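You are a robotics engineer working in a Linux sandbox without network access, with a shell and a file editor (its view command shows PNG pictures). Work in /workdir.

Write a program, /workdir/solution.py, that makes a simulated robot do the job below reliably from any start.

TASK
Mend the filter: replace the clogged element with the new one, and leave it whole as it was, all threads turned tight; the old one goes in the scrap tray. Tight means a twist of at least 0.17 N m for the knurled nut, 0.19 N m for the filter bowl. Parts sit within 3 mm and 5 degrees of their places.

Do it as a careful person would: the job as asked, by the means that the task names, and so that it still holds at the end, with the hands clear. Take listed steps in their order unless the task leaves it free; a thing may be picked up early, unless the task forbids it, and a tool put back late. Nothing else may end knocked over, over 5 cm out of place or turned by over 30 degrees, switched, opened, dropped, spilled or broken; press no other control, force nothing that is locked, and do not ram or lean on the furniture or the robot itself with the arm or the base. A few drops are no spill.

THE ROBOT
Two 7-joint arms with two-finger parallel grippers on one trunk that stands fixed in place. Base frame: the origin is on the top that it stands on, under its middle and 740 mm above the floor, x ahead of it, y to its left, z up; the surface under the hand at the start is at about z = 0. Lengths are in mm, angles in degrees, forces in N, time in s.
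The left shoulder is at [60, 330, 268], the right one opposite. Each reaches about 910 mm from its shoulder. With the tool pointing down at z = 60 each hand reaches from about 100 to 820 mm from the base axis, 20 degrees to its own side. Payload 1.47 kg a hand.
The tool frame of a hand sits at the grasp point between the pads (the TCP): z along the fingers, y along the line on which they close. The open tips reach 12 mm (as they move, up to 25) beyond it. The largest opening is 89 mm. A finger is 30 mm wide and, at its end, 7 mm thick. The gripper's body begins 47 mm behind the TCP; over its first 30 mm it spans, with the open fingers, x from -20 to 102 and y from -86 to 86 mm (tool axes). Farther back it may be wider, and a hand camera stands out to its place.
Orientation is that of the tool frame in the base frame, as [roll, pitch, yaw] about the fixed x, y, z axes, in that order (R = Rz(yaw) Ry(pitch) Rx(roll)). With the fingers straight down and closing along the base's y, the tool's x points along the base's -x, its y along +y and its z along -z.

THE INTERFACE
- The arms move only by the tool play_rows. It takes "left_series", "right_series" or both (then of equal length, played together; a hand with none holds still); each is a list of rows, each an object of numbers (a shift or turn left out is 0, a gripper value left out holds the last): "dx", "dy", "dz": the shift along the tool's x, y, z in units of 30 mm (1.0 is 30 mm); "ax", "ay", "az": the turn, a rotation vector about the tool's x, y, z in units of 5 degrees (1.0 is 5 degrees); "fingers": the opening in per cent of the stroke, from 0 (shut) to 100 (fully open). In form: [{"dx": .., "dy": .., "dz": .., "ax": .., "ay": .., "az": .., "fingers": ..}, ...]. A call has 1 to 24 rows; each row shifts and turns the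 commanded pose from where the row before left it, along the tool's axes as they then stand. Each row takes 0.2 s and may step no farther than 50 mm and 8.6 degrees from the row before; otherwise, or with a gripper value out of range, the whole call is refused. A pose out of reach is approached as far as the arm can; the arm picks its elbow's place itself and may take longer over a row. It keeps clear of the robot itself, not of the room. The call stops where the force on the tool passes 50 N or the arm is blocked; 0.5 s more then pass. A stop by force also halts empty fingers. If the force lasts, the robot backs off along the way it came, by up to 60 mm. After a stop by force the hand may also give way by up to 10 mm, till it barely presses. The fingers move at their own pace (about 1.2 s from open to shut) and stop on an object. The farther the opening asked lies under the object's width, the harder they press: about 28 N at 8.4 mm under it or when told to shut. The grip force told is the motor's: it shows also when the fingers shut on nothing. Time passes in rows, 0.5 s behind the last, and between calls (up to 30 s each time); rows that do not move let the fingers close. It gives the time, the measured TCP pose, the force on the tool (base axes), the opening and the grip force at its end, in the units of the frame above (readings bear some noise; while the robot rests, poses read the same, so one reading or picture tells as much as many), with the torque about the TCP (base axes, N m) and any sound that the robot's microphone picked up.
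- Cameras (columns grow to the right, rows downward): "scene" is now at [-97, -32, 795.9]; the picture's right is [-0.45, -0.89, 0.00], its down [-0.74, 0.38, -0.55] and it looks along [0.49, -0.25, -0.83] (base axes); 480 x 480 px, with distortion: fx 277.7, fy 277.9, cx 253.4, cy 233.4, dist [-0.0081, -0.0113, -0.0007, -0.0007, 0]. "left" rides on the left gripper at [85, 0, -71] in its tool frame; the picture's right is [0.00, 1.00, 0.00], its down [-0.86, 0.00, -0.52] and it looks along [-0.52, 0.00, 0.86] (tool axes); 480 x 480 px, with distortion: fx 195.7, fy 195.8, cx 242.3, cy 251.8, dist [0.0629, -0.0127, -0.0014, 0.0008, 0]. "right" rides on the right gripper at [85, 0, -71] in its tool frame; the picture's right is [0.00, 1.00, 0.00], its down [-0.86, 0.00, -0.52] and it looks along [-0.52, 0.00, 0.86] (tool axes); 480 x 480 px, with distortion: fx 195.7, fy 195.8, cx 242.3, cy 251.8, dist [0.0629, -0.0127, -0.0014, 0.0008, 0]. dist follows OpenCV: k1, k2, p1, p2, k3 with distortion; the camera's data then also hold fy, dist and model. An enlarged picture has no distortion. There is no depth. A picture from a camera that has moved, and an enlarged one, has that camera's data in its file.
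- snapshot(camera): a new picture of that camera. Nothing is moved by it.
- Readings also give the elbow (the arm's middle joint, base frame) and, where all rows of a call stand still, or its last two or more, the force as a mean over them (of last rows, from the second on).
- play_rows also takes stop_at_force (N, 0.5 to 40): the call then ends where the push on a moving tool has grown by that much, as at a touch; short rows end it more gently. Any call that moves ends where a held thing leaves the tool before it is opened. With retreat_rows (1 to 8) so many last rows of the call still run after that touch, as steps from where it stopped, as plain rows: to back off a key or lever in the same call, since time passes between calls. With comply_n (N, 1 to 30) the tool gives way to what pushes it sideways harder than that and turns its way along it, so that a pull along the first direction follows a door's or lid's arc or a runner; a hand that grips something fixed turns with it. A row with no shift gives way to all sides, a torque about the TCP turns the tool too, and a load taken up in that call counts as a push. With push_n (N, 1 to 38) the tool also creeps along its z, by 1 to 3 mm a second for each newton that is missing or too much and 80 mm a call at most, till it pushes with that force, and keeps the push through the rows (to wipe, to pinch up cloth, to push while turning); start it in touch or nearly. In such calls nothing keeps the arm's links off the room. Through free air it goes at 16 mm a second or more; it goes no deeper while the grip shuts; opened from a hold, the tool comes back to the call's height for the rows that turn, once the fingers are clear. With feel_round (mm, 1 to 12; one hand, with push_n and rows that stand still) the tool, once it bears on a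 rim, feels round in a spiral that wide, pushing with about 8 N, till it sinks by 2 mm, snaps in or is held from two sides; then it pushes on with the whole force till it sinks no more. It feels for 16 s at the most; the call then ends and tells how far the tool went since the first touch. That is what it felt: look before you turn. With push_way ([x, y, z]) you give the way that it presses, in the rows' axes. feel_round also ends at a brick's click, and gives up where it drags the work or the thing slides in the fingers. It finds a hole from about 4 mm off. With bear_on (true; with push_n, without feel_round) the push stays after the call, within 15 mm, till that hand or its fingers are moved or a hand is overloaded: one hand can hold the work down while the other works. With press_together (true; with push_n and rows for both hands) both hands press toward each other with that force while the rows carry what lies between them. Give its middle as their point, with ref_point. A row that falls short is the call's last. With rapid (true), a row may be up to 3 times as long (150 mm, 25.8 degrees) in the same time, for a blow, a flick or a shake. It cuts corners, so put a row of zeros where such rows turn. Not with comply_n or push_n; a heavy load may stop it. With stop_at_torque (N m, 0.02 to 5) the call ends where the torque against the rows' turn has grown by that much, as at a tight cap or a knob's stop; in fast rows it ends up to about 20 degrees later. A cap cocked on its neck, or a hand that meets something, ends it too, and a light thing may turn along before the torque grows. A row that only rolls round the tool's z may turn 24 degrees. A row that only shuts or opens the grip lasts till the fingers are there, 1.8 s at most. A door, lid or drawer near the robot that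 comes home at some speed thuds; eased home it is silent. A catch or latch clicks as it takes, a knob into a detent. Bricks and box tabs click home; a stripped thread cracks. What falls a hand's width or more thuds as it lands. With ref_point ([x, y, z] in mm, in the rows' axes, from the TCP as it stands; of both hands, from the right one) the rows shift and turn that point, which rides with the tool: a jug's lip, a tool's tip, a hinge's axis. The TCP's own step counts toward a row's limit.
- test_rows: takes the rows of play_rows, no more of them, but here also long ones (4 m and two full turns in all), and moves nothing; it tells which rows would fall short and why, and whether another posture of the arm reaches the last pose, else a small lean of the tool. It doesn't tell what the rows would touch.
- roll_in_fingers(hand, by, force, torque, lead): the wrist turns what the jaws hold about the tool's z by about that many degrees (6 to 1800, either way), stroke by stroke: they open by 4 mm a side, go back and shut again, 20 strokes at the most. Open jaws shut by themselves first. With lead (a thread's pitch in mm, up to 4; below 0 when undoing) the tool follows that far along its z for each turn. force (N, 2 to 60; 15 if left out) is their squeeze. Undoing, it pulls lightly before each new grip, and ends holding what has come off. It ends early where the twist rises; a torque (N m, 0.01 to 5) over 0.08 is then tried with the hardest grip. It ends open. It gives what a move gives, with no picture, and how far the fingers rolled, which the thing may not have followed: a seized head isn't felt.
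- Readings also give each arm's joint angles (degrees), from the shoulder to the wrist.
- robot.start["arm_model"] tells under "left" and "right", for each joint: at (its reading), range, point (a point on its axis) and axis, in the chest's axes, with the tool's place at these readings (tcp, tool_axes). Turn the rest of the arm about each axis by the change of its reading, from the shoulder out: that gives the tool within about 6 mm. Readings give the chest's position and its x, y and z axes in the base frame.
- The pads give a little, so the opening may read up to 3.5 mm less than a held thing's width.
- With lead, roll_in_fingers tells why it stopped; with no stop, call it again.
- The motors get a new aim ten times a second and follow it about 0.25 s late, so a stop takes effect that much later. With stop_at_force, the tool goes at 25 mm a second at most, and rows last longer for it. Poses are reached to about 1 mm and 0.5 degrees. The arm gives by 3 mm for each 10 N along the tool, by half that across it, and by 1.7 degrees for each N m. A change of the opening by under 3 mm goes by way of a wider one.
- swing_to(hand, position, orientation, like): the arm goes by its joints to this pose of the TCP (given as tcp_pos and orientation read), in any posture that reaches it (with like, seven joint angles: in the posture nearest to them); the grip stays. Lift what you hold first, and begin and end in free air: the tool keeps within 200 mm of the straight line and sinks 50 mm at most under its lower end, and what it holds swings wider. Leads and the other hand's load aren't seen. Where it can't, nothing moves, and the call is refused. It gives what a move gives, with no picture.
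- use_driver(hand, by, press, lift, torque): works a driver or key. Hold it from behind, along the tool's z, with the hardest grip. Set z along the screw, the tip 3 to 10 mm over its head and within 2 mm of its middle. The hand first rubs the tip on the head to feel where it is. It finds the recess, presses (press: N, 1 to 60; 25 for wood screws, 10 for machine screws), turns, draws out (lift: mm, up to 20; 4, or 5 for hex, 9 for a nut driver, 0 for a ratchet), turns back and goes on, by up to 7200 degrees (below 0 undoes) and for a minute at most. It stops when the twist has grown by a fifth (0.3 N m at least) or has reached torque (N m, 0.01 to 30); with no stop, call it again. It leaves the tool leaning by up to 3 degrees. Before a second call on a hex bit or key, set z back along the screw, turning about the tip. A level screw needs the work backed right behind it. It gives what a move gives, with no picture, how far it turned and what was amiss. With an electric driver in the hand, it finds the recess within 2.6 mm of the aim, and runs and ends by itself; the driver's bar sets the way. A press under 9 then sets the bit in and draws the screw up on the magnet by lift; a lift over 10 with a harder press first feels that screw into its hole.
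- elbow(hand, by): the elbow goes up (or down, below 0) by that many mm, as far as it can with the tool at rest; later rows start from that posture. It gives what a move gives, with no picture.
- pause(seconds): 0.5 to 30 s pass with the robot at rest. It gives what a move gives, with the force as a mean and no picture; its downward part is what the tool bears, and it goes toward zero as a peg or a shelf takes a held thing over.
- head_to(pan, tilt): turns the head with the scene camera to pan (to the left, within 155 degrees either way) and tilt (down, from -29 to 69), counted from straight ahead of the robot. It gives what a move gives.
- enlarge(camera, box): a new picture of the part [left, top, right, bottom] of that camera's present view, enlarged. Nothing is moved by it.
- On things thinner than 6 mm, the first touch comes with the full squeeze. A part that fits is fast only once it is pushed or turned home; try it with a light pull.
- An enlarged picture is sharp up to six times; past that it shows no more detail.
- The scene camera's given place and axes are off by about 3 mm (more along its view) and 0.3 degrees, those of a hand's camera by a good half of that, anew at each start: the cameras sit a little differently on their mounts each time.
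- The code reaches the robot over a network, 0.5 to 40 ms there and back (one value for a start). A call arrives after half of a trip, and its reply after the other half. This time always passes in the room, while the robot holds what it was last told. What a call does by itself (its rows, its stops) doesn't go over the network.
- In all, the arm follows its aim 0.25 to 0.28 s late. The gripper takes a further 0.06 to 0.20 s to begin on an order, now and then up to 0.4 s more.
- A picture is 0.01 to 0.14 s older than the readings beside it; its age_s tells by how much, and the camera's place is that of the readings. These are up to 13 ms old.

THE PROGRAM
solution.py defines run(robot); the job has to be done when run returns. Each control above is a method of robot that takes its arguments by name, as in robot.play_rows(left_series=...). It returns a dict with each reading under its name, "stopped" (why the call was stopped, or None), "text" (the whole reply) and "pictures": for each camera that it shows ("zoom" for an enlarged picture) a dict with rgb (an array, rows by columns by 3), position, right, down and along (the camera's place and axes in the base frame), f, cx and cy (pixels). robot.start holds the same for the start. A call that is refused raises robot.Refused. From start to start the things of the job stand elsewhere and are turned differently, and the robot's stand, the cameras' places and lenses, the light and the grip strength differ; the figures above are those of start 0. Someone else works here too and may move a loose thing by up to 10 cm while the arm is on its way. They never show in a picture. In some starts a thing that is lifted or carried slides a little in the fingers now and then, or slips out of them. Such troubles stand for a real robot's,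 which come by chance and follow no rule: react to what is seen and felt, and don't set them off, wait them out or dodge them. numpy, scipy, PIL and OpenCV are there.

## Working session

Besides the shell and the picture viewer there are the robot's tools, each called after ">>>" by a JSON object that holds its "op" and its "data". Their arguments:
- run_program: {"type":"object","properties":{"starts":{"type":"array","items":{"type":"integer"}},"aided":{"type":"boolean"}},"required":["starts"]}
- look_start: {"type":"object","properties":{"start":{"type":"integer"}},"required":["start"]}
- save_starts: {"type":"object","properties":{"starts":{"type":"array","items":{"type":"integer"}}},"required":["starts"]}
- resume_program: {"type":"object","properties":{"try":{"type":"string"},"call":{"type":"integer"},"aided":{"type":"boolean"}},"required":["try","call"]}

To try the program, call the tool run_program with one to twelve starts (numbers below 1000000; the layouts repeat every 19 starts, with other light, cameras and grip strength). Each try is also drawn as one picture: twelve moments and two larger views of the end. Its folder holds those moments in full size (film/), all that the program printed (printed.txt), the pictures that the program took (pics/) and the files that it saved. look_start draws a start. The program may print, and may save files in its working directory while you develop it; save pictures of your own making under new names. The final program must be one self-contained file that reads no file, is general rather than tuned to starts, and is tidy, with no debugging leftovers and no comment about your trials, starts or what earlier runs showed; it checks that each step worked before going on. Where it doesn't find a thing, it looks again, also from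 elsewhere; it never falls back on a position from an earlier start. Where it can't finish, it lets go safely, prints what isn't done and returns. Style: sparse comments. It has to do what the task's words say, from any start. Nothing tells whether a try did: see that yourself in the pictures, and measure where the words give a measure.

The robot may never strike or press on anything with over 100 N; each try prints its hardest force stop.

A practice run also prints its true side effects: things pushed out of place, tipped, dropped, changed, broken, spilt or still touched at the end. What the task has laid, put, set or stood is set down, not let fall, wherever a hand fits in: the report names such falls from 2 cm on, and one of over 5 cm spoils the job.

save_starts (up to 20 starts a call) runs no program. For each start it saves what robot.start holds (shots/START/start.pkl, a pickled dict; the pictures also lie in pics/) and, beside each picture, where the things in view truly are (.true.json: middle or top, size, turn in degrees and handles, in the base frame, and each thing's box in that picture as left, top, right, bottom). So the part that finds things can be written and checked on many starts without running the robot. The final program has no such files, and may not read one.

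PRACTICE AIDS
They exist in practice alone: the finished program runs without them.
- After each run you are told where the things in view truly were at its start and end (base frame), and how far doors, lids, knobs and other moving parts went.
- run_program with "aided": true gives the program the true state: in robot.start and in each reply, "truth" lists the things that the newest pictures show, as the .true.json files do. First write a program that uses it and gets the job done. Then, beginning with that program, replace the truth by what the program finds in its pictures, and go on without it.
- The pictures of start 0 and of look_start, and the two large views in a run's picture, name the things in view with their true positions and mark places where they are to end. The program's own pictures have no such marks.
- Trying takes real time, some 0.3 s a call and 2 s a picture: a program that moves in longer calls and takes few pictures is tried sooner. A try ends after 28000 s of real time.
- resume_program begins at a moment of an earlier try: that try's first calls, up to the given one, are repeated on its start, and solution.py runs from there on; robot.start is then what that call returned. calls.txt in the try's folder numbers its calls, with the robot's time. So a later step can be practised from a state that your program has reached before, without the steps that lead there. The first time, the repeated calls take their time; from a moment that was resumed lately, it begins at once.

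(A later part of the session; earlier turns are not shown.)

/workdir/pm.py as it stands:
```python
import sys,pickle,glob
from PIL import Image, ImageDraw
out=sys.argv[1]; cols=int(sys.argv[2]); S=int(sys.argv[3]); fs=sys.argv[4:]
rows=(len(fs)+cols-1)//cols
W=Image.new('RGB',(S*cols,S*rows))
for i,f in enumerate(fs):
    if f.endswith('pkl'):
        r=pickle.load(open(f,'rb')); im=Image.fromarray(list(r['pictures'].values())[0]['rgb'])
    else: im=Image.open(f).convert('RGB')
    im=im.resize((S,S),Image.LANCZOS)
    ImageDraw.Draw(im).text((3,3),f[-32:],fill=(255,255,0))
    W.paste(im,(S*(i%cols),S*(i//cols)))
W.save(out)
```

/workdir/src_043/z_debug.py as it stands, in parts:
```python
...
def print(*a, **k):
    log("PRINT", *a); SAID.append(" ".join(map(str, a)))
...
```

>>> {"op": "run_program", "data": {"starts": [310,311,312,313,314,315,316,317,318], "aided": false}}

```text
start 310: the program ran to its end; ended at 729 s after 489 calls; force stops 0; side effects: none; picture: runs/046_start310/film.png
truly, at the start (base frame, mm): new element middle [278.0, -61.0, 25.0], turned -157.0 degrees; blue end disc middle [335.0, -205.0, 89.0], turned -90.0 degrees; knurled nut middle [335.0, -205.0, 101.0], turned -90.0 degrees; filter bowl middle [335.0, -205.0, 77.0], turned -90.0 degrees; clogged element middle [335.0, -205.0, 59.0], turned -90.0 degrees; scrap tray top [325.0, -395.0, 4.0], turned -90.0 degrees; scrap tray middle [325.0, -395.0, 15.0], turned -90.0 degrees; leaflet middle [511.0, -239.0, 133.0], turned -88.0 degrees; yellow plug middle [367.0, 199.0, 6.0], turned -180.0 degrees
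truly, at the end (base frame, mm): new element middle [335.0, -204.0, 59.0], turned 176.0 degrees; blue end disc middle [335.0, -204.0, 88.0], turned -90.0 degrees; knurled nut middle [335.0, -205.0, 100.0], turned -20.0 degrees; filter bowl middle [335.0, -205.0, 77.0], turned -14.0 degrees; clogged element middle [326.0, -394.0, 29.0], turned -118.0 degrees; scrap tray top [325.0, -395.0, 4.0], turned -90.0 degrees; leaflet middle [511.0, -239.0, 133.0], turned -88.0 degrees; scrap tray middle [325.0, -395.0, 15.0], turned -90.0 degrees; blue plug middle [331.0, 299.0, 7.0], turned -180.0 degrees; wiring chart middle [624.0, 465.0, 133.0], turned -90.0 degrees; yellow plug middle [367.0, 199.0, 6.0], turned -180.0 degrees; purple plug middle [296.0, 251.0, 7.0], turned -180.0 degrees; red plug middle [262.0, 281.0, 6.0], turned 180.0 degrees
The filter is mended.

start 311: the program ran to its end; ended at 742 s after 484 calls; force stops 0; side effects: none; picture: runs/046_start311/film.png
truly, at the start (base frame, mm): new element middle [343.0, -74.0, 25.0], turned -64.0 degrees; blue end disc middle [285.0, -155.0, 89.0], turned -90.0 degrees; knurled nut middle [285.0, -155.0, 101.0], turned -90.0 degrees; filter bowl middle [285.0, -155.0, 77.0], turned -90.0 degrees; clogged element middle [285.0, -155.0, 59.0], turned -90.0 degrees; scrap tray top [275.0, -345.0, 4.0], turned -90.0 degrees; leaflet middle [532.0, -282.0, 133.0], turned -96.0 degrees; scrap tray middle [275.0, -345.0, 15.0], turned -90.0 degrees
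truly, at the end (base frame, mm): new element middle [285.0, -154.0, 59.0], turned -68.0 degrees; blue end disc middle [285.0, -155.0, 88.0], turned -90.0 degrees; knurled nut middle [285.0, -155.0, 100.0], turned -14.0 degrees; filter bowl middle [285.0, -155.0, 77.0], turned -12.0 degrees; clogged element middle [279.0, -345.0, 29.0], turned -123.0 degrees; scrap tray top [275.0, -345.0, 4.0], turned -90.0 degrees; scrap tray middle [275.0, -345.0, 15.0], turned -90.0 degrees; leaflet middle [532.0, -282.0, 133.0], turned -96.0 degrees; wiring chart middle [574.0, 515.0, 133.0], turned -90.0 degrees; yellow plug middle [317.0, 249.0, 6.0], turned -180.0 degrees; blue plug middle [281.0, 349.0, 7.0], turned -180.0 degrees
The filter is mended.

start 312: the program ran to its end; ended at 724 s after 485 calls; force stops 0; side effects: none; picture: runs/046_start312/film.png
truly, at the start (base frame, mm): new element middle [376.0, -77.0, 25.0], turned 7.0 degrees; blue end disc middle [335.0, -155.0, 89.0], turned -90.0 degrees; knurled nut middle [335.0, -155.0, 101.0], turned -90.0 degrees; filter bowl middle [335.0, -155.0, 77.0], turned -90.0 degrees; clogged element middle [335.0, -155.0, 59.0], turned -90.0 degrees; scrap tray top [325.0, -345.0, 4.0], turned -90.0 degrees; leaflet middle [577.0, -97.0, 133.0], turned -89.0 degrees; scrap tray middle [325.0, -345.0, 15.0], turned -90.0 degrees; yellow plug middle [367.0, 249.0, 6.0], turned -180.0 degrees
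truly, at the end (base frame, mm): new element middle [335.0, -155.0, 59.0], turned -10.0 degrees; blue end disc middle [335.0, -155.0, 88.0], turned -83.0 degrees; knurled nut middle [335.0, -155.0, 100.0], turned 9.0 degrees; filter bowl middle [335.0, -155.0, 77.0], turned -10.0 degrees; clogged element middle [326.0, -345.0, 29.0], turned -119.0 degrees; scrap tray top [325.0, -345.0, 4.0], turned -90.0 degrees; leaflet middle [577.0, -97.0, 133.0], turned -89.0 degrees; scrap tray middle [325.0, -345.0, 15.0], turned -90.0 degrees; blue plug middle [331.0, 349.0, 7.0], turned -180.0 degrees; yellow plug middle [367.0, 249.0, 6.0], turned -180.0 degrees; purple plug middle [296.0, 301.0, 7.0], turned -180.0 degrees; red plug middle [262.0, 331.0, 6.0], turned 180.0 degrees
The filter is mended.

start 313: the program ran to its end; ended at 753 s after 492 calls; force stops 0; side effects: none; picture: runs/046_start313/film.png
truly, at the start (base frame, mm): new element middle [188.0, -321.0, 25.0], turned -176.0 degrees; blue end disc middle [335.0, -205.0, 89.0], turned -90.0 degrees; knurled nut middle [335.0, -205.0, 101.0], turned -90.0 degrees; filter bowl middle [335.0, -205.0, 77.0], turned -90.0 degrees; clogged element middle [335.0, -205.0, 59.0], turned -90.0 degrees; scrap tray top [325.0, -395.0, 4.0], turned -90.0 degrees; scrap tray middle [325.0, -395.0, 15.0], turned -90.0 degrees; yellow plug middle [367.0, 199.0, 6.0], turned -180.0 degrees; leaflet middle [586.0, -303.0, 133.0], turned -86.0 degrees
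truly, at the end (base frame, mm): new element middle [335.0, -204.0, 59.0], turned -156.0 degrees; blue end disc middle [335.0, -205.0, 88.0], turned -90.0 degrees; knurled nut middle [335.0, -205.0, 100.0], turned -17.0 degrees; filter bowl middle [335.0, -205.0, 77.0], turned 150.0 degrees; clogged element middle [326.0, -394.0, 29.0], turned -118.0 degrees; scrap tray top [325.0, -395.0, 4.0], turned -90.0 degrees; scrap tray middle [325.0, -395.0, 15.0], turned -90.0 degrees; leaflet middle [586.0, -303.0, 133.0], turned -86.0 degrees; blue plug middle [331.0, 299.0, 7.0], turned -180.0 degrees; wiring chart middle [624.0, 465.0, 133.0], turned -90.0 degrees; purple plug middle [296.0, 251.0, 7.0], turned -180.0 degrees; yellow plug middle [367.0, 199.0, 6.0], turned -180.0 degrees; red plug middle [262.0, 281.0, 6.0], turned 180.0 degrees
The filter is mended.

start 314: the program ran to its end; ended at 746 s after 487 calls; force stops 0; side effects: none; picture: runs/046_start314/film.png
truly, at the start (base frame, mm): new element middle [191.0, 5.0, 25.0], turned -139.0 degrees; blue end disc middle [285.0, -155.0, 89.0], turned -90.0 degrees; knurled nut middle [285.0, -155.0, 101.0], turned -90.0 degrees; filter bowl middle [285.0, -155.0, 77.0], turned -90.0 degrees; clogged element middle [285.0, -155.0, 59.0], turned -90.0 degrees; scrap tray top [275.0, -345.0, 4.0], turned -90.0 degrees; leaflet middle [540.0, -142.0, 133.0], turned -92.0 degrees; scrap tray middle [275.0, -345.0, 15.0], turned -90.0 degrees
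truly, at the end (base frame, mm): new element middle [285.0, -155.0, 59.0], turned -169.0 degrees; blue end disc middle [284.0, -155.0, 88.0], turned -90.0 degrees; knurled nut middle [285.0, -155.0, 100.0], turned -14.0 degrees; filter bowl middle [285.0, -155.0, 77.0], turned -11.0 degrees; clogged element middle [280.0, -345.0, 29.0], turned -131.0 degrees; scrap tray top [275.0, -345.0, 4.0], turned -90.0 degrees; leaflet middle [540.0, -142.0, 133.0], turned -92.0 degrees; scrap tray middle [275.0, -345.0, 15.0], turned -90.0 degrees; wiring chart middle [574.0, 515.0, 133.0], turned -90.0 degrees; yellow plug middle [317.0, 249.0, 6.0], turned -180.0 degrees; blue plug middle [281.0, 349.0, 7.0], turned -180.0 degrees
The filter is mended.

start 315: the program ran to its end; ended at 787 s after 495 calls; force stops 0; side effects: none; picture: runs/046_start315/film.png
truly, at the start (base frame, mm): new element middle [173.0, -205.0, 25.0], turned 127.0 degrees; blue end disc middle [285.0, -105.0, 89.0], turned -90.0 degrees; knurled nut middle [285.0, -105.0, 101.0], turned -90.0 degrees; filter bowl middle [285.0, -105.0, 77.0], turned -90.0 degrees; clogged element middle [285.0, -105.0, 59.0], turned -90.0 degrees; scrap tray top [275.0, -295.0, 4.0], turned -90.0 degrees; scrap tray middle [275.0, -295.0, 15.0], turned -90.0 degrees; leaflet middle [522.0, -10.0, 133.0], turned -75.0 degrees
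truly, at the end (base frame, mm): new element middle [285.0, -106.0, 59.0], turned 144.0 degrees; blue end disc middle [285.0, -105.0, 88.0], turned -81.0 degrees; knurled nut middle [285.0, -105.0, 100.0], turned -63.0 degrees; filter bowl middle [285.0, -105.0, 77.0], turned -10.0 degrees; clogged element middle [279.0, -295.0, 29.0], turned -126.0 degrees; scrap tray top [275.0, -295.0, 4.0], turned -90.0 degrees; leaflet middle [522.0, -10.0, 133.0], turned -75.0 degrees; scrap tray middle [275.0, -295.0, 15.0], turned -90.0 degrees; yellow plug middle [317.0, 299.0, 6.0], turned -180.0 degrees; blue plug middle [281.0, 399.0, 7.0], turned -180.0 degrees
Trying again: the blue end disc isn't where it was.
The filter is mended.

start 316: the program ran to its end; ended at 756 s after 502 calls; force stops 0; side effects: none; picture: runs/046_start316/film.png
truly, at the start (base frame, mm): new element middle [311.0, -62.0, 25.0], turned 92.0 degrees; blue end disc middle [335.0, -305.0, 89.0], turned -90.0 degrees; knurled nut middle [335.0, -305.0, 101.0], turned -90.0 degrees; filter bowl middle [335.0, -305.0, 77.0], turned -90.0 degrees; clogged element middle [335.0, -305.0, 59.0], turned -90.0 degrees; scrap tray top [325.0, -495.0, 4.0], turned -90.0 degrees; leaflet middle [555.0, -328.0, 133.0], turned -77.0 degrees; scrap tray middle [325.0, -495.0, 15.0], turned -90.0 degrees; yellow plug middle [367.0, 99.0, 6.0], turned -180.0 degrees; purple plug middle [296.0, 151.0, 7.0], turned -180.0 degrees; green plug middle [227.0, 121.0, 6.0], turned 180.0 degrees; blue plug middle [331.0, 199.0, 7.0], turned -180.0 degrees
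truly, at the end (base frame, mm): new element middle [335.0, -305.0, 59.0], turned 50.0 degrees; blue end disc middle [335.0, -305.0, 88.0], turned -100.0 degrees; knurled nut middle [335.0, -305.0, 100.0], turned -29.0 degrees; filter bowl middle [335.0, -305.0, 77.0], turned 160.0 degrees; clogged element middle [327.0, -495.0, 29.0], turned -97.0 degrees; scrap tray top [325.0, -495.0, 4.0], turned -90.0 degrees; leaflet middle [555.0, -328.0, 133.0], turned -77.0 degrees; scrap tray middle [325.0, -495.0, 15.0], turned -90.0 degrees; wiring chart middle [624.0, 365.0, 133.0], turned -90.0 degrees; blue plug middle [331.0, 199.0, 7.0], turned -180.0 degrees
The filter is mended.

start 317: the program ran to its end; ended at 770 s after 485 calls; force stops 0; side effects: none; picture: runs/046_start317/film.png
truly, at the start (base frame, mm): new element middle [174.0, -181.0, 25.0], turned -166.0 degrees; blue end disc middle [285.0, -155.0, 89.0], turned -90.0 degrees; knurled nut middle [285.0, -155.0, 101.0], turned -90.0 degrees; filter bowl middle [285.0, -155.0, 77.0], turned -90.0 degrees; clogged element middle [285.0, -155.0, 59.0], turned -90.0 degrees; scrap tray top [275.0, -345.0, 4.0], turned -90.0 degrees; leaflet middle [515.0, -187.0, 133.0], turned -104.0 degrees; scrap tray middle [275.0, -345.0, 15.0], turned -90.0 degrees; yellow plug middle [317.0, 249.0, 6.0], turned -180.0 degrees
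truly, at the end (base frame, mm): new element middle [285.0, -156.0, 59.0], turned 179.0 degrees; blue end disc middle [285.0, -156.0, 88.0], turned -90.0 degrees; knurled nut middle [285.0, -155.0, 100.0], turned -13.0 degrees; filter bowl middle [285.0, -155.0, 77.0], turned -10.0 degrees; clogged element middle [279.0, -345.0, 29.0], turned -132.0 degrees; scrap tray top [275.0, -345.0, 4.0], turned -90.0 degrees; leaflet middle [515.0, -187.0, 133.0], turned -104.0 degrees; scrap tray middle [275.0, -345.0, 15.0], turned -90.0 degrees; wiring chart middle [574.0, 515.0, 133.0], turned -90.0 degrees; yellow plug middle [317.0, 249.0, 6.0], turned -180.0 degrees; blue plug middle [281.0, 349.0, 7.0], turned -180.0 degrees
The filter is mended.

start 318: the program ran to its end; ended at 731 s after 496 calls; force stops 0; side effects: none; picture: runs/046_start318/film.png
truly, at the start (base frame, mm): new element middle [360.0, -105.0, 25.0], turned 48.0 degrees; blue end disc middle [335.0, -205.0, 89.0], turned -90.0 degrees; knurled nut middle [335.0, -205.0, 101.0], turned -90.0 degrees; filter bowl middle [335.0, -205.0, 77.0], turned -90.0 degrees; clogged element middle [335.0, -205.0, 59.0], turned -90.0 degrees; scrap tray top [325.0, -395.0, 4.0], turned -90.0 degrees; scrap tray middle [325.0, -395.0, 15.0], turned -90.0 degrees; leaflet middle [551.0, -261.0, 133.0], turned -92.0 degrees; yellow plug middle [367.0, 199.0, 6.0], turned -180.0 degrees
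truly, at the end (base frame, mm): new element middle [336.0, -205.0, 59.0], turned 30.0 degrees; blue end disc middle [335.0, -205.0, 88.0], turned -91.0 degrees; knurled nut middle [335.0, -205.0, 100.0], turned 4.0 degrees; filter bowl middle [335.0, -205.0, 77.0], turned -12.0 degrees; clogged element middle [327.0, -396.0, 29.0], turned -109.0 degrees; scrap tray top [325.0, -395.0, 4.0], turned -90.0 degrees; leaflet middle [551.0, -261.0, 133.0], turned -92.0 degrees; scrap tray middle [325.0, -395.0, 15.0], turned -90.0 degrees; blue plug middle [331.0, 299.0, 7.0], turned -180.0 degrees; wiring chart middle [624.0, 465.0, 133.0], turned -90.0 degrees; purple plug middle [296.0, 251.0, 7.0], turned -180.0 degrees; yellow plug middle [367.0, 199.0, 6.0], turned -180.0 degrees; red plug middle [262.0, 281.0, 6.0], turned 180.0 degrees
Trying again: the new element isn't where it was.
The filter is mended.
```

```bash
cd /workdir && for s in 310 311 312 313 314 315 316 317 318; do echo "$s: $(grep -i roll_in runs/046_start$s/calls.txt | tr '\n' ';')"; done; tail -12 runs/046_start313/calls.txt
for s in 305 309 300 301; do echo "== $s"; ls runs/045_start$s/pics | grep png | sed 's/.png//' | tr '\n' ' '; echo; done
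cat > solution.py <<'E'
import numpy as np
def run(robot):
    r = robot.roll_in_fingers(hand="right", by=60, force=30, torque=0.285, lead=2.0)
    print(r["stopped"], "|", [l for l in r["text"].split("\n") if not l.startswith(("left_", "right_", "chest", "head", "time_s", "stopped"))])
    r = robot.play_rows(right_series=[{"fingers": 0.0}] + [{}] * 4)
    zero = r["right_wrist_torque"][2]
    print("grip", r["right_opening"], r["right_finger_force"], zero)
    out = []
    for i in range(14):
        r = robot.play_rows(right_series=[{"az": -0.08}, {}, {}])
        out.append((r["right_orientation"][2], round(r["right_wrist_torque"][2] - zero, 2)))
    print(out)
E
```

```text
310: 410 599.4 s roll_in_fingers;481 721.0 s roll_in_fingers;
311: 405 614.7 s roll_in_fingers;476 734.0 s roll_in_fingers;
312: 406 592.4 s roll_in_fingers;477 716.0 s roll_in_fingers;
313: 407 610.0 s roll_in_fingers;484 744.9 s roll_in_fingers;
314: 409 617.0 s roll_in_fingers;479 737.3 s roll_in_fingers;
315: 415 655.0 s roll_in_fingers;487 779.2 s roll_in_fingers;
316: 415 608.1 s roll_in_fingers;494 748.0 s roll_in_fingers;
317: 405 618.1 s roll_in_fingers;477 762.1 s roll_in_fingers;
318: 418 604.7 s roll_in_fingers;488 723.3 s roll_in_fingers;
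481 730.2 s play_rows
482 730.9 s play_rows
483 732.8 s play_rows
484 744.9 s roll_in_fingers
485 746.1 s play_rows
486 748.0 s play_rows
487 748.7 s play_rows
488 749.9 s play_rows
489 751.1 s swing_to
490 751.1 s enlarge
491 752.2 s play_rows
492 753.1 s swing_to
== 305
000_left 000_right 000_scene 006_right 009_right 012_zoom 013_right 015_zoom 018_zoom 020_zoom 022_zoom 026_right 027_zoom 084_zoom 085_zoom 094_right 097_zoom 100_zoom 102_zoom 207_zoom 215_right 216_zoom 223_zoom 227_zoom 234_right 237_zoom 241_zoom 243_zoom 256_zoom 261_right 264_zoom 267_zoom 269_zoom 281_zoom 287_right 290_zoom 292_zoom 295_zoom 301_right 306_right 307_zoom 314_zoom 318_zoom 325_zoom 328_zoom 332_zoom 340_zoom 343_right 344_zoom 350_zoom 354_zoom 361_zoom 363_zoom 366_zoom 374_zoom 376_right 377_zoom 382_zoom 386_zoom 394_zoom 396_zoom 399_zoom 482_zoom 485_right 486_zoom 491_zoom 495_zoom 502_zoom 505_zoom 506_zoom 510_zoom 511_zoom 556_zoom 
== 309
000_left 000_right 000_scene 006_right 009_right 012_zoom 013_right 015_zoom 018_zoom 020_zoom 022_zoom 026_right 027_zoom 084_zoom 085_zoom 094_right 097_zoom 100_zoom 102_zoom 215_zoom 221_zoom 232_zoom 238_right 241_zoom 244_zoom 246_zoom 259_zoom 265_right 268_zoom 270_zoom 272_zoom 284_zoom 290_right 293_zoom 296_zoom 298_zoom 304_right 309_right 310_zoom 316_zoom 320_zoom 326_zoom 329_zoom 333_zoom 334_zoom 341_zoom 344_right 345_zoom 351_zoom 355_zoom 362_zoom 364_zoom 367_zoom 374_zoom 377_right 378_zoom 383_zoom 387_zoom 395_zoom 397_zoom 400_zoom 489_zoom 492_right 493_zoom 498_zoom 503_zoom 511_zoom 514_zoom 515_zoom 518_zoom 519_zoom 564_zoom 
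== 300
000_left 000_right 000_scene 007_right 011_right 013_zoom 014_right 017_zoom 019_zoom 022_zoom 024_zoom 026_right 027_zoom 082_zoom 083_zoom 092_right 096_zoom 099_zoom 101_zoom 205_zoom 211_right 214_zoom 216_zoom 219_zoom 231_zoom 237_right 240_zoom 242_zoom 245_zoom 256_zoom 263_right 266_zoom 268_zoom 270_zoom 277_right 281_right 282_zoom 283_zoom 290_zoom 294_zoom 300_zoom 304_zoom 307_zoom 314_zoom 317_right 318_zoom 324_zoom 328_zoom 335_zoom 337_zoom 341_zoom 348_zoom 350_right 351_zoom 357_zoom 361_zoom 368_zoom 370_zoom 373_zoom 457_zoom 460_right 461_zoom 466_zoom 470_right 471_zoom 476_zoom 480_zoom 488_zoom 491_zoom 492_zoom 495_zoom 496_zoom 541_zoom 
== 301
000_left 000_right 000_scene 007_right 011_right 013_zoom 014_right 017_zoom 019_zoom 022_zoom 024_zoom 028_right 029_zoom 085_zoom 086_zoom 095_right 099_zoom 101_zoom 104_zoom 208_zoom 214_right 217_zoom 220_zoom 222_zoom 235_zoom 240_right 244_zoom 246_zoom 248_zoom 261_zoom 267_right 271_zoom 273_zoom 275_zoom 281_right 288_right 289_zoom 294_zoom 298_zoom 306_zoom 309_zoom 312_zoom 320_zoom 323_right 324_zoom 331_zoom 335_zoom 342_zoom 344_zoom 348_zoom 354_zoom 357_right 358_zoom 363_zoom 368_zoom 375_zoom 377_zoom 380_zoom 463_zoom 466_right 467_zoom 473_zoom 477_zoom 485_zoom 486_zoom 490_right 493_zoom 494_zoom 497_zoom 498_zoom 503_right 504_zoom 510_zoom 514_zoom 522_zoom 526_zoom 527_zoom 530_zoom 531_zoom 576_zoom 
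```

>>> {"op": "resume_program", "data": {"try": "046_start313", "call": 483, "aided": false}}

```text
start 313: the program ran to its end; ended at 763 s after 16 calls; force stops 0; side effects: filter bowl is still touched; picture: runs/047_start313/film.png
truly, at the start (base frame, mm): new element middle [188.0, -321.0, 25.0], turned -176.0 degrees; blue end disc middle [335.0, -205.0, 89.0], turned -90.0 degrees; knurled nut middle [335.0, -205.0, 101.0], turned -90.0 degrees; filter bowl middle [335.0, -205.0, 77.0], turned -90.0 degrees; clogged element middle [335.0, -205.0, 59.0], turned -90.0 degrees; scrap tray top [325.0, -395.0, 4.0], turned -90.0 degrees; scrap tray middle [325.0, -395.0, 15.0], turned -90.0 degrees; yellow plug middle [367.0, 199.0, 6.0], turned -180.0 degrees; leaflet middle [586.0, -303.0, 133.0], turned -86.0 degrees
truly, at the end (base frame, mm): new element middle [334.0, -205.0, 59.0], turned -155.0 degrees; blue end disc middle [335.0, -205.0, 88.0], turned -90.0 degrees; knurled nut middle [335.0, -205.0, 100.0], turned -14.0 degrees; filter bowl middle [335.0, -205.0, 77.0], turned 161.0 degrees; clogged element middle [325.0, -394.0, 29.0], turned -118.0 degrees; scrap tray top [325.0, -395.0, 4.0], turned -90.0 degrees; scrap tray middle [325.0, -395.0, 15.0], turned -90.0 degrees; leaflet middle [586.0, -303.0, 133.0], turned -86.0 degrees; yellow plug middle [367.0, 199.0, 6.0], turned -180.0 degrees; blue plug middle [331.0, 299.0, 7.0], turned -180.0 degrees; wiring chart middle [624.0, 465.0, 133.0], turned -90.0 degrees; purple plug middle [296.0, 251.0, 7.0], turned -180.0 degrees; green plug middle [227.0, 221.0, 6.0], turned 180.0 degrees; red plug middle [262.0, 281.0, 6.0], turned 180.0 degrees
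the twist at the wrist rose to the torque asked for | ['fingers rolled: 1.0', 'strokes: 2']
grip 56.0 27.1 0.05
[(34.9, -0.31), (35.4, -0.34), (35.4, -0.36), (35.8, -0.35), (36.3, -0.36), (36.7, -0.39), (37.2, -0.3), (37.8, -0.33), (38.2, -0.38), (38.3, -0.36), (38.8, -0.36), (39.3, -0.28), (39.8, -0.3), (39.9, -0.27)]
```

```bash
cd /workdir && A=runs/045_start305/pics; B=runs/045_start309/pics; C=runs/045_start300/pics; D=runs/045_start301/pics; python pm.py /tmp/retries.png 6 230 $A/102_zoom.png $A/207_zoom.png $A/215_right.png $A/216_zoom.png $A/223_zoom.png $A/227_zoom.png $B/102_zoom.png $B/215_zoom.png $B/221_zoom.png $B/232_zoom.png $B/238_right.png $B/241_zoom.png $C/460_right.png $C/461_zoom.png $C/466_zoom.png $C/470_right.png $C/471_zoom.png $C/476_zoom.png $D/473_zoom.png $D/477_zoom.png $D/485_zoom.png $D/486_zoom.png $D/493_zoom.png $D/498_zoom.png; sed -n 185,210p runs/045_start309/calls.txt | tr '\n' ';'; echo; sed -n 185,205p runs/045_start305/calls.txt | tr '\n' ';'
```

```text
185 267.0 s play_rows;186 268.5 s play_rows;187 270.8 s swing_to;188 270.8 s enlarge;189 272.9 s play_rows;190 275.4 s swing_to;191 275.5 s test_rows;192 276.8 s play_rows;193 278.1 s play_rows;194 279.2 s play_rows;195 280.0 s play_rows;196 282.3 s play_rows;197 283.6 s play_rows;198 283.7 s enlarge;199 284.7 s play_rows;200 286.4 s play_rows;201 288.3 s swing_to;202 290.6 s swing_to;203 290.6 s snapshot;204 293.1 s swing_to;205 293.1 s test_rows;206 293.1 s enlarge;207 294.1 s play_rows;208 298.4 s play_rows;209 298.5 s enlarge;210 303.5 s play_rows;
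185 274.9 s swing_to;186 277.2 s swing_to;187 277.2 s test_rows;188 281.1 s play_rows;189 281.2 s enlarge;190 282.1 s play_rows;191 284.2 s play_rows;192 285.6 s play_rows;193 285.6 s enlarge;194 292.9 s play_rows;195 294.0 s swing_to;196 295.1 s swing_to;197 297.0 s swing_to;198 299.1 s swing_to;199 299.1 s snapshot;200 307.4 s swing_to;201 307.5 s test_rows;202 307.5 s enlarge;203 308.4 s play_rows;204 312.8 s play_rows;205 312.8 s enlarge;
```

View /tmp/retries.png

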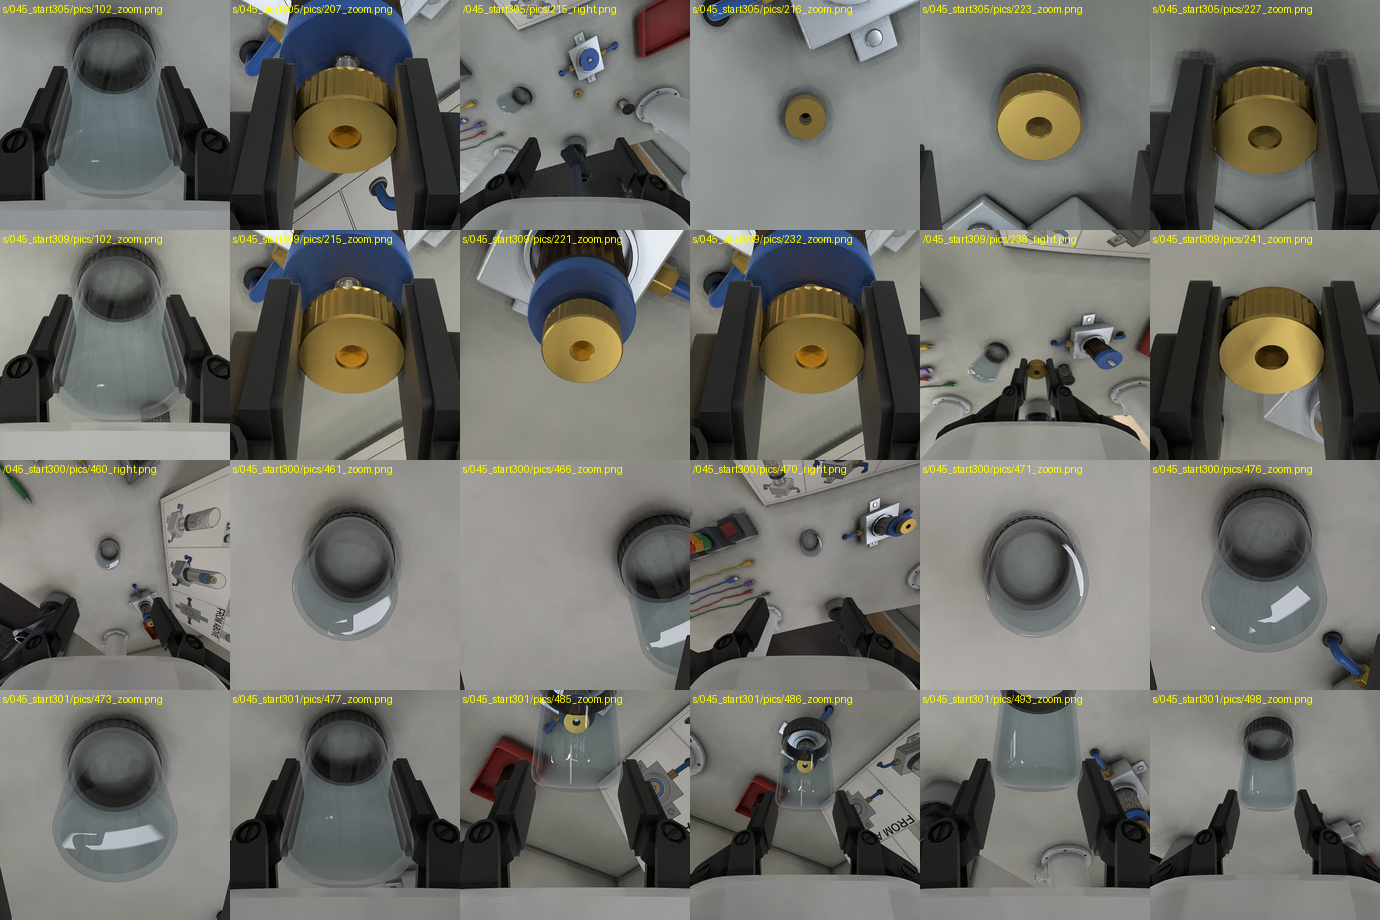

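```bash
cd /workdir && cp solution_045.py solution.py && cmp solution.py runs/046_start313/solution.py && echo same
```

```text
same
```

>>> {"op": "run_program", "data": {"starts": [4101,4102,4103,4104,4105,4106,4107,4108,4109,4110,4111,4112], "aided": false}}

```text
start 4101: the program ran to its end; ended at 749 s after 488 calls; force stops 0; side effects: none; picture: runs/048_start4101/film.png
truly, at the start (base frame, mm): new element middle [240.0, -38.0, 25.0], turned -85.0 degrees; blue end disc middle [285.0, -155.0, 89.0], turned -90.0 degrees; knurled nut middle [285.0, -155.0, 101.0], turned -90.0 degrees; filter bowl middle [285.0, -155.0, 77.0], turned -90.0 degrees; clogged element middle [285.0, -155.0, 59.0], turned -90.0 degrees; scrap tray top [275.0, -345.0, 4.0], turned -90.0 degrees; leaflet middle [529.0, -76.0, 133.0], turned -94.0 degrees; scrap tray middle [275.0, -345.0, 15.0], turned -90.0 degrees
truly, at the end (base frame, mm): new element middle [285.0, -155.0, 59.0], turned -156.0 degrees; blue end disc middle [285.0, -156.0, 88.0], turned -100.0 degrees; knurled nut middle [285.0, -155.0, 100.0], turned -7.0 degrees; filter bowl middle [285.0, -155.0, 77.0], turned -9.0 degrees; clogged element middle [280.0, -346.0, 29.0], turned -131.0 degrees; scrap tray top [275.0, -345.0, 4.0], turned -90.0 degrees; leaflet middle [529.0, -76.0, 133.0], turned -94.0 degrees; scrap tray middle [275.0, -345.0, 15.0], turned -90.0 degrees; wiring chart middle [574.0, 515.0, 133.0], turned -90.0 degrees; yellow plug middle [317.0, 249.0, 6.0], turned -180.0 degrees; blue plug middle [281.0, 349.0, 7.0], turned -180.0 degrees
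The filter is mended.

start 4102: the program ran to its end; ended at 762 s after 497 calls; force stops 0; side effects: none; picture: runs/048_start4102/film.png
truly, at the start (base frame, mm): new element middle [220.0, -292.0, 25.0], turned 179.0 degrees; blue end disc middle [335.0, -205.0, 89.0], turned -90.0 degrees; knurled nut middle [335.0, -205.0, 101.0], turned -90.0 degrees; filter bowl middle [335.0, -205.0, 77.0], turned -90.0 degrees; clogged element middle [335.0, -205.0, 59.0], turned -90.0 degrees; scrap tray top [325.0, -395.0, 4.0], turned -90.0 degrees; scrap tray middle [325.0, -395.0, 15.0], turned -90.0 degrees; leaflet middle [537.0, -231.0, 133.0], turned -90.0 degrees
truly, at the end (base frame, mm): new element middle [335.0, -205.0, 59.0], turned -170.0 degrees; blue end disc middle [334.0, -205.0, 88.0], turned -91.0 degrees; knurled nut middle [335.0, -205.0, 100.0], turned -30.0 degrees; filter bowl middle [335.0, -205.0, 77.0], turned -13.0 degrees; clogged element middle [327.0, -396.0, 29.0], turned -108.0 degrees; scrap tray top [325.0, -395.0, 4.0], turned -90.0 degrees; leaflet middle [537.0, -231.0, 133.0], turned -90.0 degrees; scrap tray middle [325.0, -395.0, 15.0], turned -90.0 degrees; blue plug middle [331.0, 299.0, 7.0], turned -180.0 degrees; wiring chart middle [624.0, 465.0, 133.0], turned -90.0 degrees; yellow plug middle [367.0, 199.0, 6.0], turned -180.0 degrees; purple plug middle [296.0, 251.0, 7.0], turned -180.0 degrees; red plug middle [262.0, 281.0, 6.0], turned 180.0 degrees
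Trying again: the part slipped out of the fingers.
The filter is mended.

start 4103: the program ran to its end; ended at 799 s after 511 calls; force stops 0; side effects: none; picture: runs/048_start4103/film.png
truly, at the start (base frame, mm): new element middle [107.0, -35.0, 25.0], turned 30.0 degrees; blue end disc middle [235.0, -155.0, 89.0], turned -90.0 degrees; knurled nut middle [235.0, -155.0, 101.0], turned -90.0 degrees; filter bowl middle [235.0, -155.0, 77.0], turned -90.0 degrees; clogged element middle [235.0, -155.0, 59.0], turned -90.0 degrees; scrap tray top [225.0, -345.0, 4.0], turned -90.0 degrees; leaflet middle [453.0, -253.0, 133.0], turned -79.0 degrees; scrap tray middle [225.0, -345.0, 15.0], turned -90.0 degrees
truly, at the end (base frame, mm): new element middle [235.0, -156.0, 59.0], turned 53.0 degrees; blue end disc middle [235.0, -155.0, 88.0], turned -12.0 degrees; knurled nut middle [235.0, -155.0, 100.0], turned -25.0 degrees; filter bowl middle [235.0, -155.0, 77.0], turned -14.0 degrees; clogged element middle [230.0, -345.0, 29.0], turned -130.0 degrees; scrap tray top [225.0, -345.0, 4.0], turned -90.0 degrees; leaflet middle [453.0, -253.0, 133.0], turned -79.0 degrees; scrap tray middle [225.0, -345.0, 15.0], turned -90.0 degrees; wiring chart middle [524.0, 515.0, 133.0], turned -90.0 degrees
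Trying again: the part slipped out of the fingers.
Trying again: the blue end disc isn't where it was.
The filter is mended.

start 4104: the program ran to its end; ended at 518 s after 336 calls; force stops 0; side effects: none; picture: runs/048_start4104/film.png
truly, at the start (base frame, mm): new element middle [438.0, -54.0, 25.0], turned 176.0 degrees; blue end disc middle [335.0, -205.0, 89.0], turned -90.0 degrees; knurled nut middle [335.0, -205.0, 101.0], turned -90.0 degrees; filter bowl middle [335.0, -205.0, 77.0], turned -90.0 degrees; clogged element middle [335.0, -205.0, 59.0], turned -90.0 degrees; scrap tray top [325.0, -395.0, 4.0], turned -90.0 degrees; scrap tray middle [325.0, -395.0, 15.0], turned -90.0 degrees; leaflet middle [596.0, -171.0, 133.0], turned -88.0 degrees; yellow plug middle [367.0, 199.0, 6.0], turned -180.0 degrees
truly, at the end (base frame, mm): new element middle [438.0, -54.0, 25.0], turned 176.0 degrees; blue end disc middle [334.0, -70.0, 20.0], turned -102.0 degrees; knurled nut middle [335.0, -65.0, 8.0], turned -19.0 degrees; filter bowl middle [204.0, -16.0, 43.0], turned -72.0 degrees; clogged element middle [335.0, -205.0, 59.0], turned -90.0 degrees; scrap tray top [325.0, -395.0, 4.0], turned -90.0 degrees; leaflet middle [596.0, -171.0, 133.0], turned -88.0 degrees; yellow plug middle [367.0, 199.0, 6.0], turned -180.0 degrees; green plug middle [227.0, 221.0, 6.0], turned 180.0 degrees; scrap tray middle [325.0, -395.0, 15.0], turned -90.0 degrees; purple plug middle [296.0, 251.0, 7.0], turned -180.0 degrees; blue plug middle [331.0, 299.0, 7.0], turned -180.0 degrees; red plug middle [262.0, 281.0, 6.0], turned 180.0 degrees; wiring chart middle [624.0, 465.0, 133.0], turned -90.0 degrees
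Trying again: the part slipped out of the fingers.
Trying again: the blue end disc isn't where it was.
Trying again: the blue end disc isn't where it was.
Trying again: the blue end disc isn't where it was.
Trying again: the blue end disc isn't where it was.
Trying again: the blue end disc isn't where it was.
Trying again: the blue end disc isn't where it was.
Trying again: the blue end disc isn't where it was.
Trying again: the blue end disc isn't where it was.
Trying again: the blue end disc isn't where it was.
Trying again: the blue end disc isn't where it was.
Trying again: the blue end disc isn't where it was.
Stopped: too many tries. Not done: take off the blue end disc; put the clogged element in the scrap tray; fit the new element; fit the blue end disc; fit the knurled nut; fit the filter bowl.

start 4105: the program ran to its end; ended at 795 s after 504 calls; force stops 0; side effects: none; picture: runs/048_start4105/film.png
truly, at the start (base frame, mm): new element middle [114.0, -228.0, 25.0], turned 170.0 degrees; blue end disc middle [285.0, -155.0, 89.0], turned -90.0 degrees; knurled nut middle [285.0, -155.0, 101.0], turned -90.0 degrees; filter bowl middle [285.0, -155.0, 77.0], turned -90.0 degrees; clogged element middle [285.0, -155.0, 59.0], turned -90.0 degrees; scrap tray top [275.0, -345.0, 4.0], turned -90.0 degrees; scrap tray middle [275.0, -345.0, 15.0], turned -90.0 degrees; leaflet middle [469.0, -246.0, 133.0], turned -98.0 degrees; yellow plug middle [317.0, 249.0, 6.0], turned -180.0 degrees
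truly, at the end (base frame, mm): new element middle [285.0, -155.0, 59.0], turned 163.0 degrees; blue end disc middle [284.0, -155.0, 88.0], turned -101.0 degrees; knurled nut middle [285.0, -155.0, 100.0], turned 19.0 degrees; filter bowl middle [285.0, -155.0, 77.0], turned -16.0 degrees; clogged element middle [278.0, -343.0, 29.0], turned -91.0 degrees; scrap tray top [275.0, -345.0, 4.0], turned -90.0 degrees; leaflet middle [469.0, -246.0, 133.0], turned -98.0 degrees; scrap tray middle [275.0, -345.0, 15.0], turned -90.0 degrees; wiring chart middle [574.0, 515.0, 133.0], turned -90.0 degrees; yellow plug middle [317.0, 249.0, 6.0], turned -180.0 degrees; blue plug middle [281.0, 349.0, 7.0], turned -180.0 degrees; purple plug middle [246.0, 301.0, 7.0], turned -180.0 degrees
Trying again: the part slipped out of the fingers.
The filter is mended.

start 4106: the program ran to its end; ended at 788 s after 501 calls; force stops 0; side effects: none; picture: runs/048_start4106/film.png
truly, at the start (base frame, mm): new element middle [88.0, -164.0, 25.0], turned 98.0 degrees; blue end disc middle [285.0, -155.0, 89.0], turned -90.0 degrees; knurled nut middle [285.0, -155.0, 101.0], turned -90.0 degrees; filter bowl middle [285.0, -155.0, 77.0], turned -90.0 degrees; clogged element middle [285.0, -155.0, 59.0], turned -90.0 degrees; scrap tray top [275.0, -345.0, 4.0], turned -90.0 degrees; leaflet middle [506.0, -111.0, 133.0], turned -97.0 degrees; scrap tray middle [275.0, -345.0, 15.0], turned -90.0 degrees; yellow plug middle [317.0, 249.0, 6.0], turned -180.0 degrees
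truly, at the end (base frame, mm): new element middle [285.0, -156.0, 59.0], turned 84.0 degrees; blue end disc middle [285.0, -156.0, 88.0], turned -88.0 degrees; knurled nut middle [285.0, -155.0, 100.0], turned -26.0 degrees; filter bowl middle [285.0, -155.0, 77.0], turned -10.0 degrees; clogged element middle [276.0, -346.0, 29.0], turned -132.0 degrees; scrap tray top [275.0, -345.0, 4.0], turned -90.0 degrees; leaflet middle [506.0, -111.0, 133.0], turned -97.0 degrees; scrap tray middle [275.0, -345.0, 15.0], turned -90.0 degrees; wiring chart middle [574.0, 515.0, 133.0], turned -90.0 degrees; yellow plug middle [317.0, 249.0, 6.0], turned -180.0 degrees; blue plug middle [281.0, 349.0, 7.0], turned -180.0 degrees; purple plug middle [246.0, 301.0, 7.0], turned -180.0 degrees
Trying again: the new element isn't where it was.
The filter is mended.

start 4107: the program ran to its end; ended at 797 s after 523 calls; force stops 0; side effects: none; picture: runs/048_start4107/film.png
truly, at the start (base frame, mm): new element middle [192.0, -163.0, 25.0], turned 160.0 degrees; blue end disc middle [335.0, -205.0, 89.0], turned -90.0 degrees; knurled nut middle [335.0, -205.0, 101.0], turned -90.0 degrees; filter bowl middle [335.0, -205.0, 77.0], turned -90.0 degrees; clogged element middle [335.0, -205.0, 59.0], turned -90.0 degrees; scrap tray top [325.0, -395.0, 4.0], turned -90.0 degrees; scrap tray middle [325.0, -395.0, 15.0], turned -90.0 degrees; leaflet middle [571.0, -177.0, 133.0], turned -82.0 degrees
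truly, at the end (base frame, mm): new element middle [335.0, -205.0, 59.0], turned 110.0 degrees; blue end disc middle [335.0, -206.0, 88.0], turned 60.0 degrees; knurled nut middle [335.0, -205.0, 100.0], turned -28.0 degrees; filter bowl middle [335.0, -205.0, 77.0], turned -16.0 degrees; clogged element middle [327.0, -395.0, 29.0], turned -119.0 degrees; scrap tray top [325.0, -395.0, 4.0], turned -90.0 degrees; leaflet middle [571.0, -177.0, 133.0], turned -82.0 degrees; scrap tray middle [325.0, -395.0, 15.0], turned -90.0 degrees; blue plug middle [331.0, 299.0, 7.0], turned -180.0 degrees; wiring chart middle [624.0, 465.0, 133.0], turned -90.0 degrees; purple plug middle [296.0, 251.0, 7.0], turned -180.0 degrees; yellow plug middle [367.0, 199.0, 6.0], turned -180.0 degrees; red plug middle [262.0, 281.0, 6.0], turned 180.0 degrees
Trying again: the part slipped out of the fingers.
Trying again: the new element isn't where it was.
The filter is mended.

start 4108: the program ran to its end; ended at 766 s after 494 calls; force stops 0; side effects: none; picture: runs/048_start4108/film.png
truly, at the start (base frame, mm): new element middle [264.0, -64.0, 25.0], turned -146.0 degrees; blue end disc middle [335.0, -205.0, 89.0], turned -90.0 degrees; knurled nut middle [335.0, -205.0, 101.0], turned -90.0 degrees; filter bowl middle [335.0, -205.0, 77.0], turned -90.0 degrees; clogged element middle [335.0, -205.0, 59.0], turned -90.0 degrees; scrap tray top [325.0, -395.0, 4.0], turned -90.0 degrees; scrap tray middle [325.0, -395.0, 15.0], turned -90.0 degrees; leaflet middle [511.0, -258.0, 133.0], turned -88.0 degrees
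truly, at the end (base frame, mm): new element middle [335.0, -205.0, 59.0], turned -174.0 degrees; blue end disc middle [335.0, -205.0, 88.0], turned -91.0 degrees; knurled nut middle [335.0, -205.0, 100.0], turned -36.0 degrees; filter bowl middle [335.0, -205.0, 77.0], turned -10.0 degrees; clogged element middle [326.0, -398.0, 29.0], turned -119.0 degrees; scrap tray top [325.0, -395.0, 4.0], turned -90.0 degrees; leaflet middle [511.0, -258.0, 133.0], turned -88.0 degrees; scrap tray middle [325.0, -395.0, 15.0], turned -90.0 degrees; blue plug middle [331.0, 299.0, 7.0], turned -180.0 degrees; wiring chart middle [624.0, 465.0, 133.0], turned -90.0 degrees; yellow plug middle [367.0, 199.0, 6.0], turned -180.0 degrees; purple plug middle [296.0, 251.0, 7.0], turned -180.0 degrees; red plug middle [262.0, 281.0, 6.0], turned 180.0 degrees
The filter is mended.

start 4109: the program ran to its end; ended at 823 s after 546 calls; force stops 0; side effects: none; picture: runs/048_start4109/film.png
truly, at the start (base frame, mm): new element middle [192.0, -104.0, 25.0], turned -103.0 degrees; blue end disc middle [285.0, -155.0, 89.0], turned -90.0 degrees; knurled nut middle [285.0, -155.0, 101.0], turned -90.0 degrees; filter bowl middle [285.0, -155.0, 77.0], turned -90.0 degrees; clogged element middle [285.0, -155.0, 59.0], turned -90.0 degrees; scrap tray top [275.0, -345.0, 4.0], turned -90.0 degrees; leaflet middle [516.0, -230.0, 133.0], turned -102.0 degrees; scrap tray middle [275.0, -345.0, 15.0], turned -90.0 degrees
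truly, at the end (base frame, mm): new element middle [286.0, -155.0, 59.0], turned -76.0 degrees; blue end disc middle [286.0, -155.0, 88.0], turned -90.0 degrees; knurled nut middle [285.0, -155.0, 100.0], turned 171.0 degrees; filter bowl middle [285.0, -155.0, 77.0], turned -7.0 degrees; clogged element middle [278.0, -345.0, 29.0], turned -132.0 degrees; scrap tray top [275.0, -345.0, 4.0], turned -90.0 degrees; leaflet middle [516.0, -230.0, 133.0], turned -102.0 degrees; scrap tray middle [275.0, -345.0, 15.0], turned -90.0 degrees; wiring chart middle [574.0, 515.0, 133.0], turned -90.0 degrees; yellow plug middle [317.0, 249.0, 6.0], turned -180.0 degrees; blue plug middle [281.0, 349.0, 7.0], turned -180.0 degrees; purple plug middle [246.0, 301.0, 7.0], turned -180.0 degrees
Trying again: the part slipped out of the fingers.
The filter is mended.

start 4110: the program ran to its end; ended at 778 s after 501 calls; force stops 0; side effects: none; picture: runs/048_start4110/film.png
truly, at the start (base frame, mm): new element middle [278.0, -61.0, 25.0], turned -157.0 degrees; blue end disc middle [335.0, -205.0, 89.0], turned -90.0 degrees; knurled nut middle [335.0, -205.0, 101.0], turned -90.0 degrees; filter bowl middle [335.0, -205.0, 77.0], turned -90.0 degrees; clogged element middle [335.0, -205.0, 59.0], turned -90.0 degrees; scrap tray top [325.0, -395.0, 4.0], turned -90.0 degrees; leaflet middle [511.0, -239.0, 133.0], turned -88.0 degrees; scrap tray middle [325.0, -395.0, 15.0], turned -90.0 degrees; yellow plug middle [367.0, 199.0, 6.0], turned -180.0 degrees; purple plug middle [296.0, 251.0, 7.0], turned -180.0 degrees; green plug middle [227.0, 221.0, 6.0], turned 180.0 degrees
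truly, at the end (base frame, mm): new element middle [335.0, -205.0, 59.0], turned 177.0 degrees; blue end disc middle [335.0, -206.0, 88.0], turned -141.0 degrees; knurled nut middle [335.0, -205.0, 100.0], turned -14.0 degrees; filter bowl middle [335.0, -205.0, 77.0], turned -12.0 degrees; clogged element middle [326.0, -395.0, 29.0], turned -119.0 degrees; scrap tray top [326.0, -395.0, 4.0], turned -90.0 degrees; leaflet middle [511.0, -239.0, 133.0], turned -88.0 degrees; scrap tray middle [326.0, -395.0, 15.0], turned -90.0 degrees; blue plug middle [331.0, 299.0, 7.0], turned -180.0 degrees; wiring chart middle [624.0, 465.0, 133.0], turned -90.0 degrees; yellow plug middle [367.0, 199.0, 6.0], turned -180.0 degrees; purple plug middle [296.0, 251.0, 7.0], turned -180.0 degrees; red plug middle [262.0, 281.0, 6.0], turned 180.0 degrees
Trying again: the blue end disc isn't where it was.
The filter is mended.

start 4111: the program ran to its end; ended at 753 s after 482 calls; force stops 0; side effects: none; picture: runs/048_start4111/film.png
truly, at the start (base frame, mm): new element middle [343.0, -74.0, 25.0], turned -64.0 degrees; blue end disc middle [285.0, -155.0, 89.0], turned -90.0 degrees; knurled nut middle [285.0, -155.0, 101.0], turned -90.0 degrees; filter bowl middle [285.0, -155.0, 77.0], turned -90.0 degrees; clogged element middle [285.0, -155.0, 59.0], turned -90.0 degrees; scrap tray top [275.0, -345.0, 4.0], turned -90.0 degrees; scrap tray middle [275.0, -345.0, 15.0], turned -90.0 degrees; leaflet middle [532.0, -282.0, 133.0], turned -96.0 degrees
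truly, at the end (base frame, mm): new element middle [285.0, -155.0, 59.0], turned -69.0 degrees; blue end disc middle [284.0, -155.0, 88.0], turned -90.0 degrees; knurled nut middle [285.0, -155.0, 100.0], turned -12.0 degrees; filter bowl middle [285.0, -155.0, 77.0], turned -12.0 degrees; clogged element middle [280.0, -346.0, 29.0], turned -132.0 degrees; scrap tray top [275.0, -345.0, 4.0], turned -90.0 degrees; scrap tray middle [275.0, -345.0, 15.0], turned -90.0 degrees; leaflet middle [532.0, -282.0, 133.0], turned -96.0 degrees; wiring chart middle [574.0, 515.0, 133.0], turned -90.0 degrees; yellow plug middle [317.0, 249.0, 6.0], turned -180.0 degrees; blue plug middle [281.0, 349.0, 7.0], turned -180.0 degrees
The filter is mended.

start 4112: the program ran to its end; ended at 751 s after 506 calls; force stops 0; side effects: none; picture: runs/048_start4112/film.png
truly, at the start (base frame, mm): new element middle [376.0, -77.0, 25.0], turned 7.0 degrees; blue end disc middle [335.0, -155.0, 89.0], turned -90.0 degrees; knurled nut middle [335.0, -155.0, 101.0], turned -90.0 degrees; filter bowl middle [335.0, -155.0, 77.0], turned -90.0 degrees; clogged element middle [335.0, -155.0, 59.0], turned -90.0 degrees; scrap tray top [325.0, -345.0, 4.0], turned -90.0 degrees; leaflet middle [577.0, -97.0, 133.0], turned -89.0 degrees; scrap tray middle [325.0, -345.0, 15.0], turned -90.0 degrees; yellow plug middle [367.0, 249.0, 6.0], turned -180.0 degrees
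truly, at the end (base frame, mm): new element middle [336.0, -155.0, 59.0], turned -10.0 degrees; blue end disc middle [335.0, -155.0, 88.0], turned -89.0 degrees; knurled nut middle [335.0, -155.0, 100.0], turned 17.0 degrees; filter bowl middle [335.0, -155.0, 77.0], turned -12.0 degrees; clogged element middle [328.0, -345.0, 29.0], turned -14.0 degrees; scrap tray top [325.0, -345.0, 4.0], turned -90.0 degrees; leaflet middle [577.0, -97.0, 133.0], turned -89.0 degrees; scrap tray middle [325.0, -345.0, 15.0], turned -90.0 degrees; blue plug middle [331.0, 349.0, 7.0], turned -180.0 degrees; yellow plug middle [367.0, 249.0, 6.0], turned -180.0 degrees; purple plug middle [296.0, 301.0, 7.0], turned -180.0 degrees; red plug middle [262.0, 331.0, 6.0], turned 180.0 degrees
Trying again: the part slipped out of the fingers.
The filter is mended.
```

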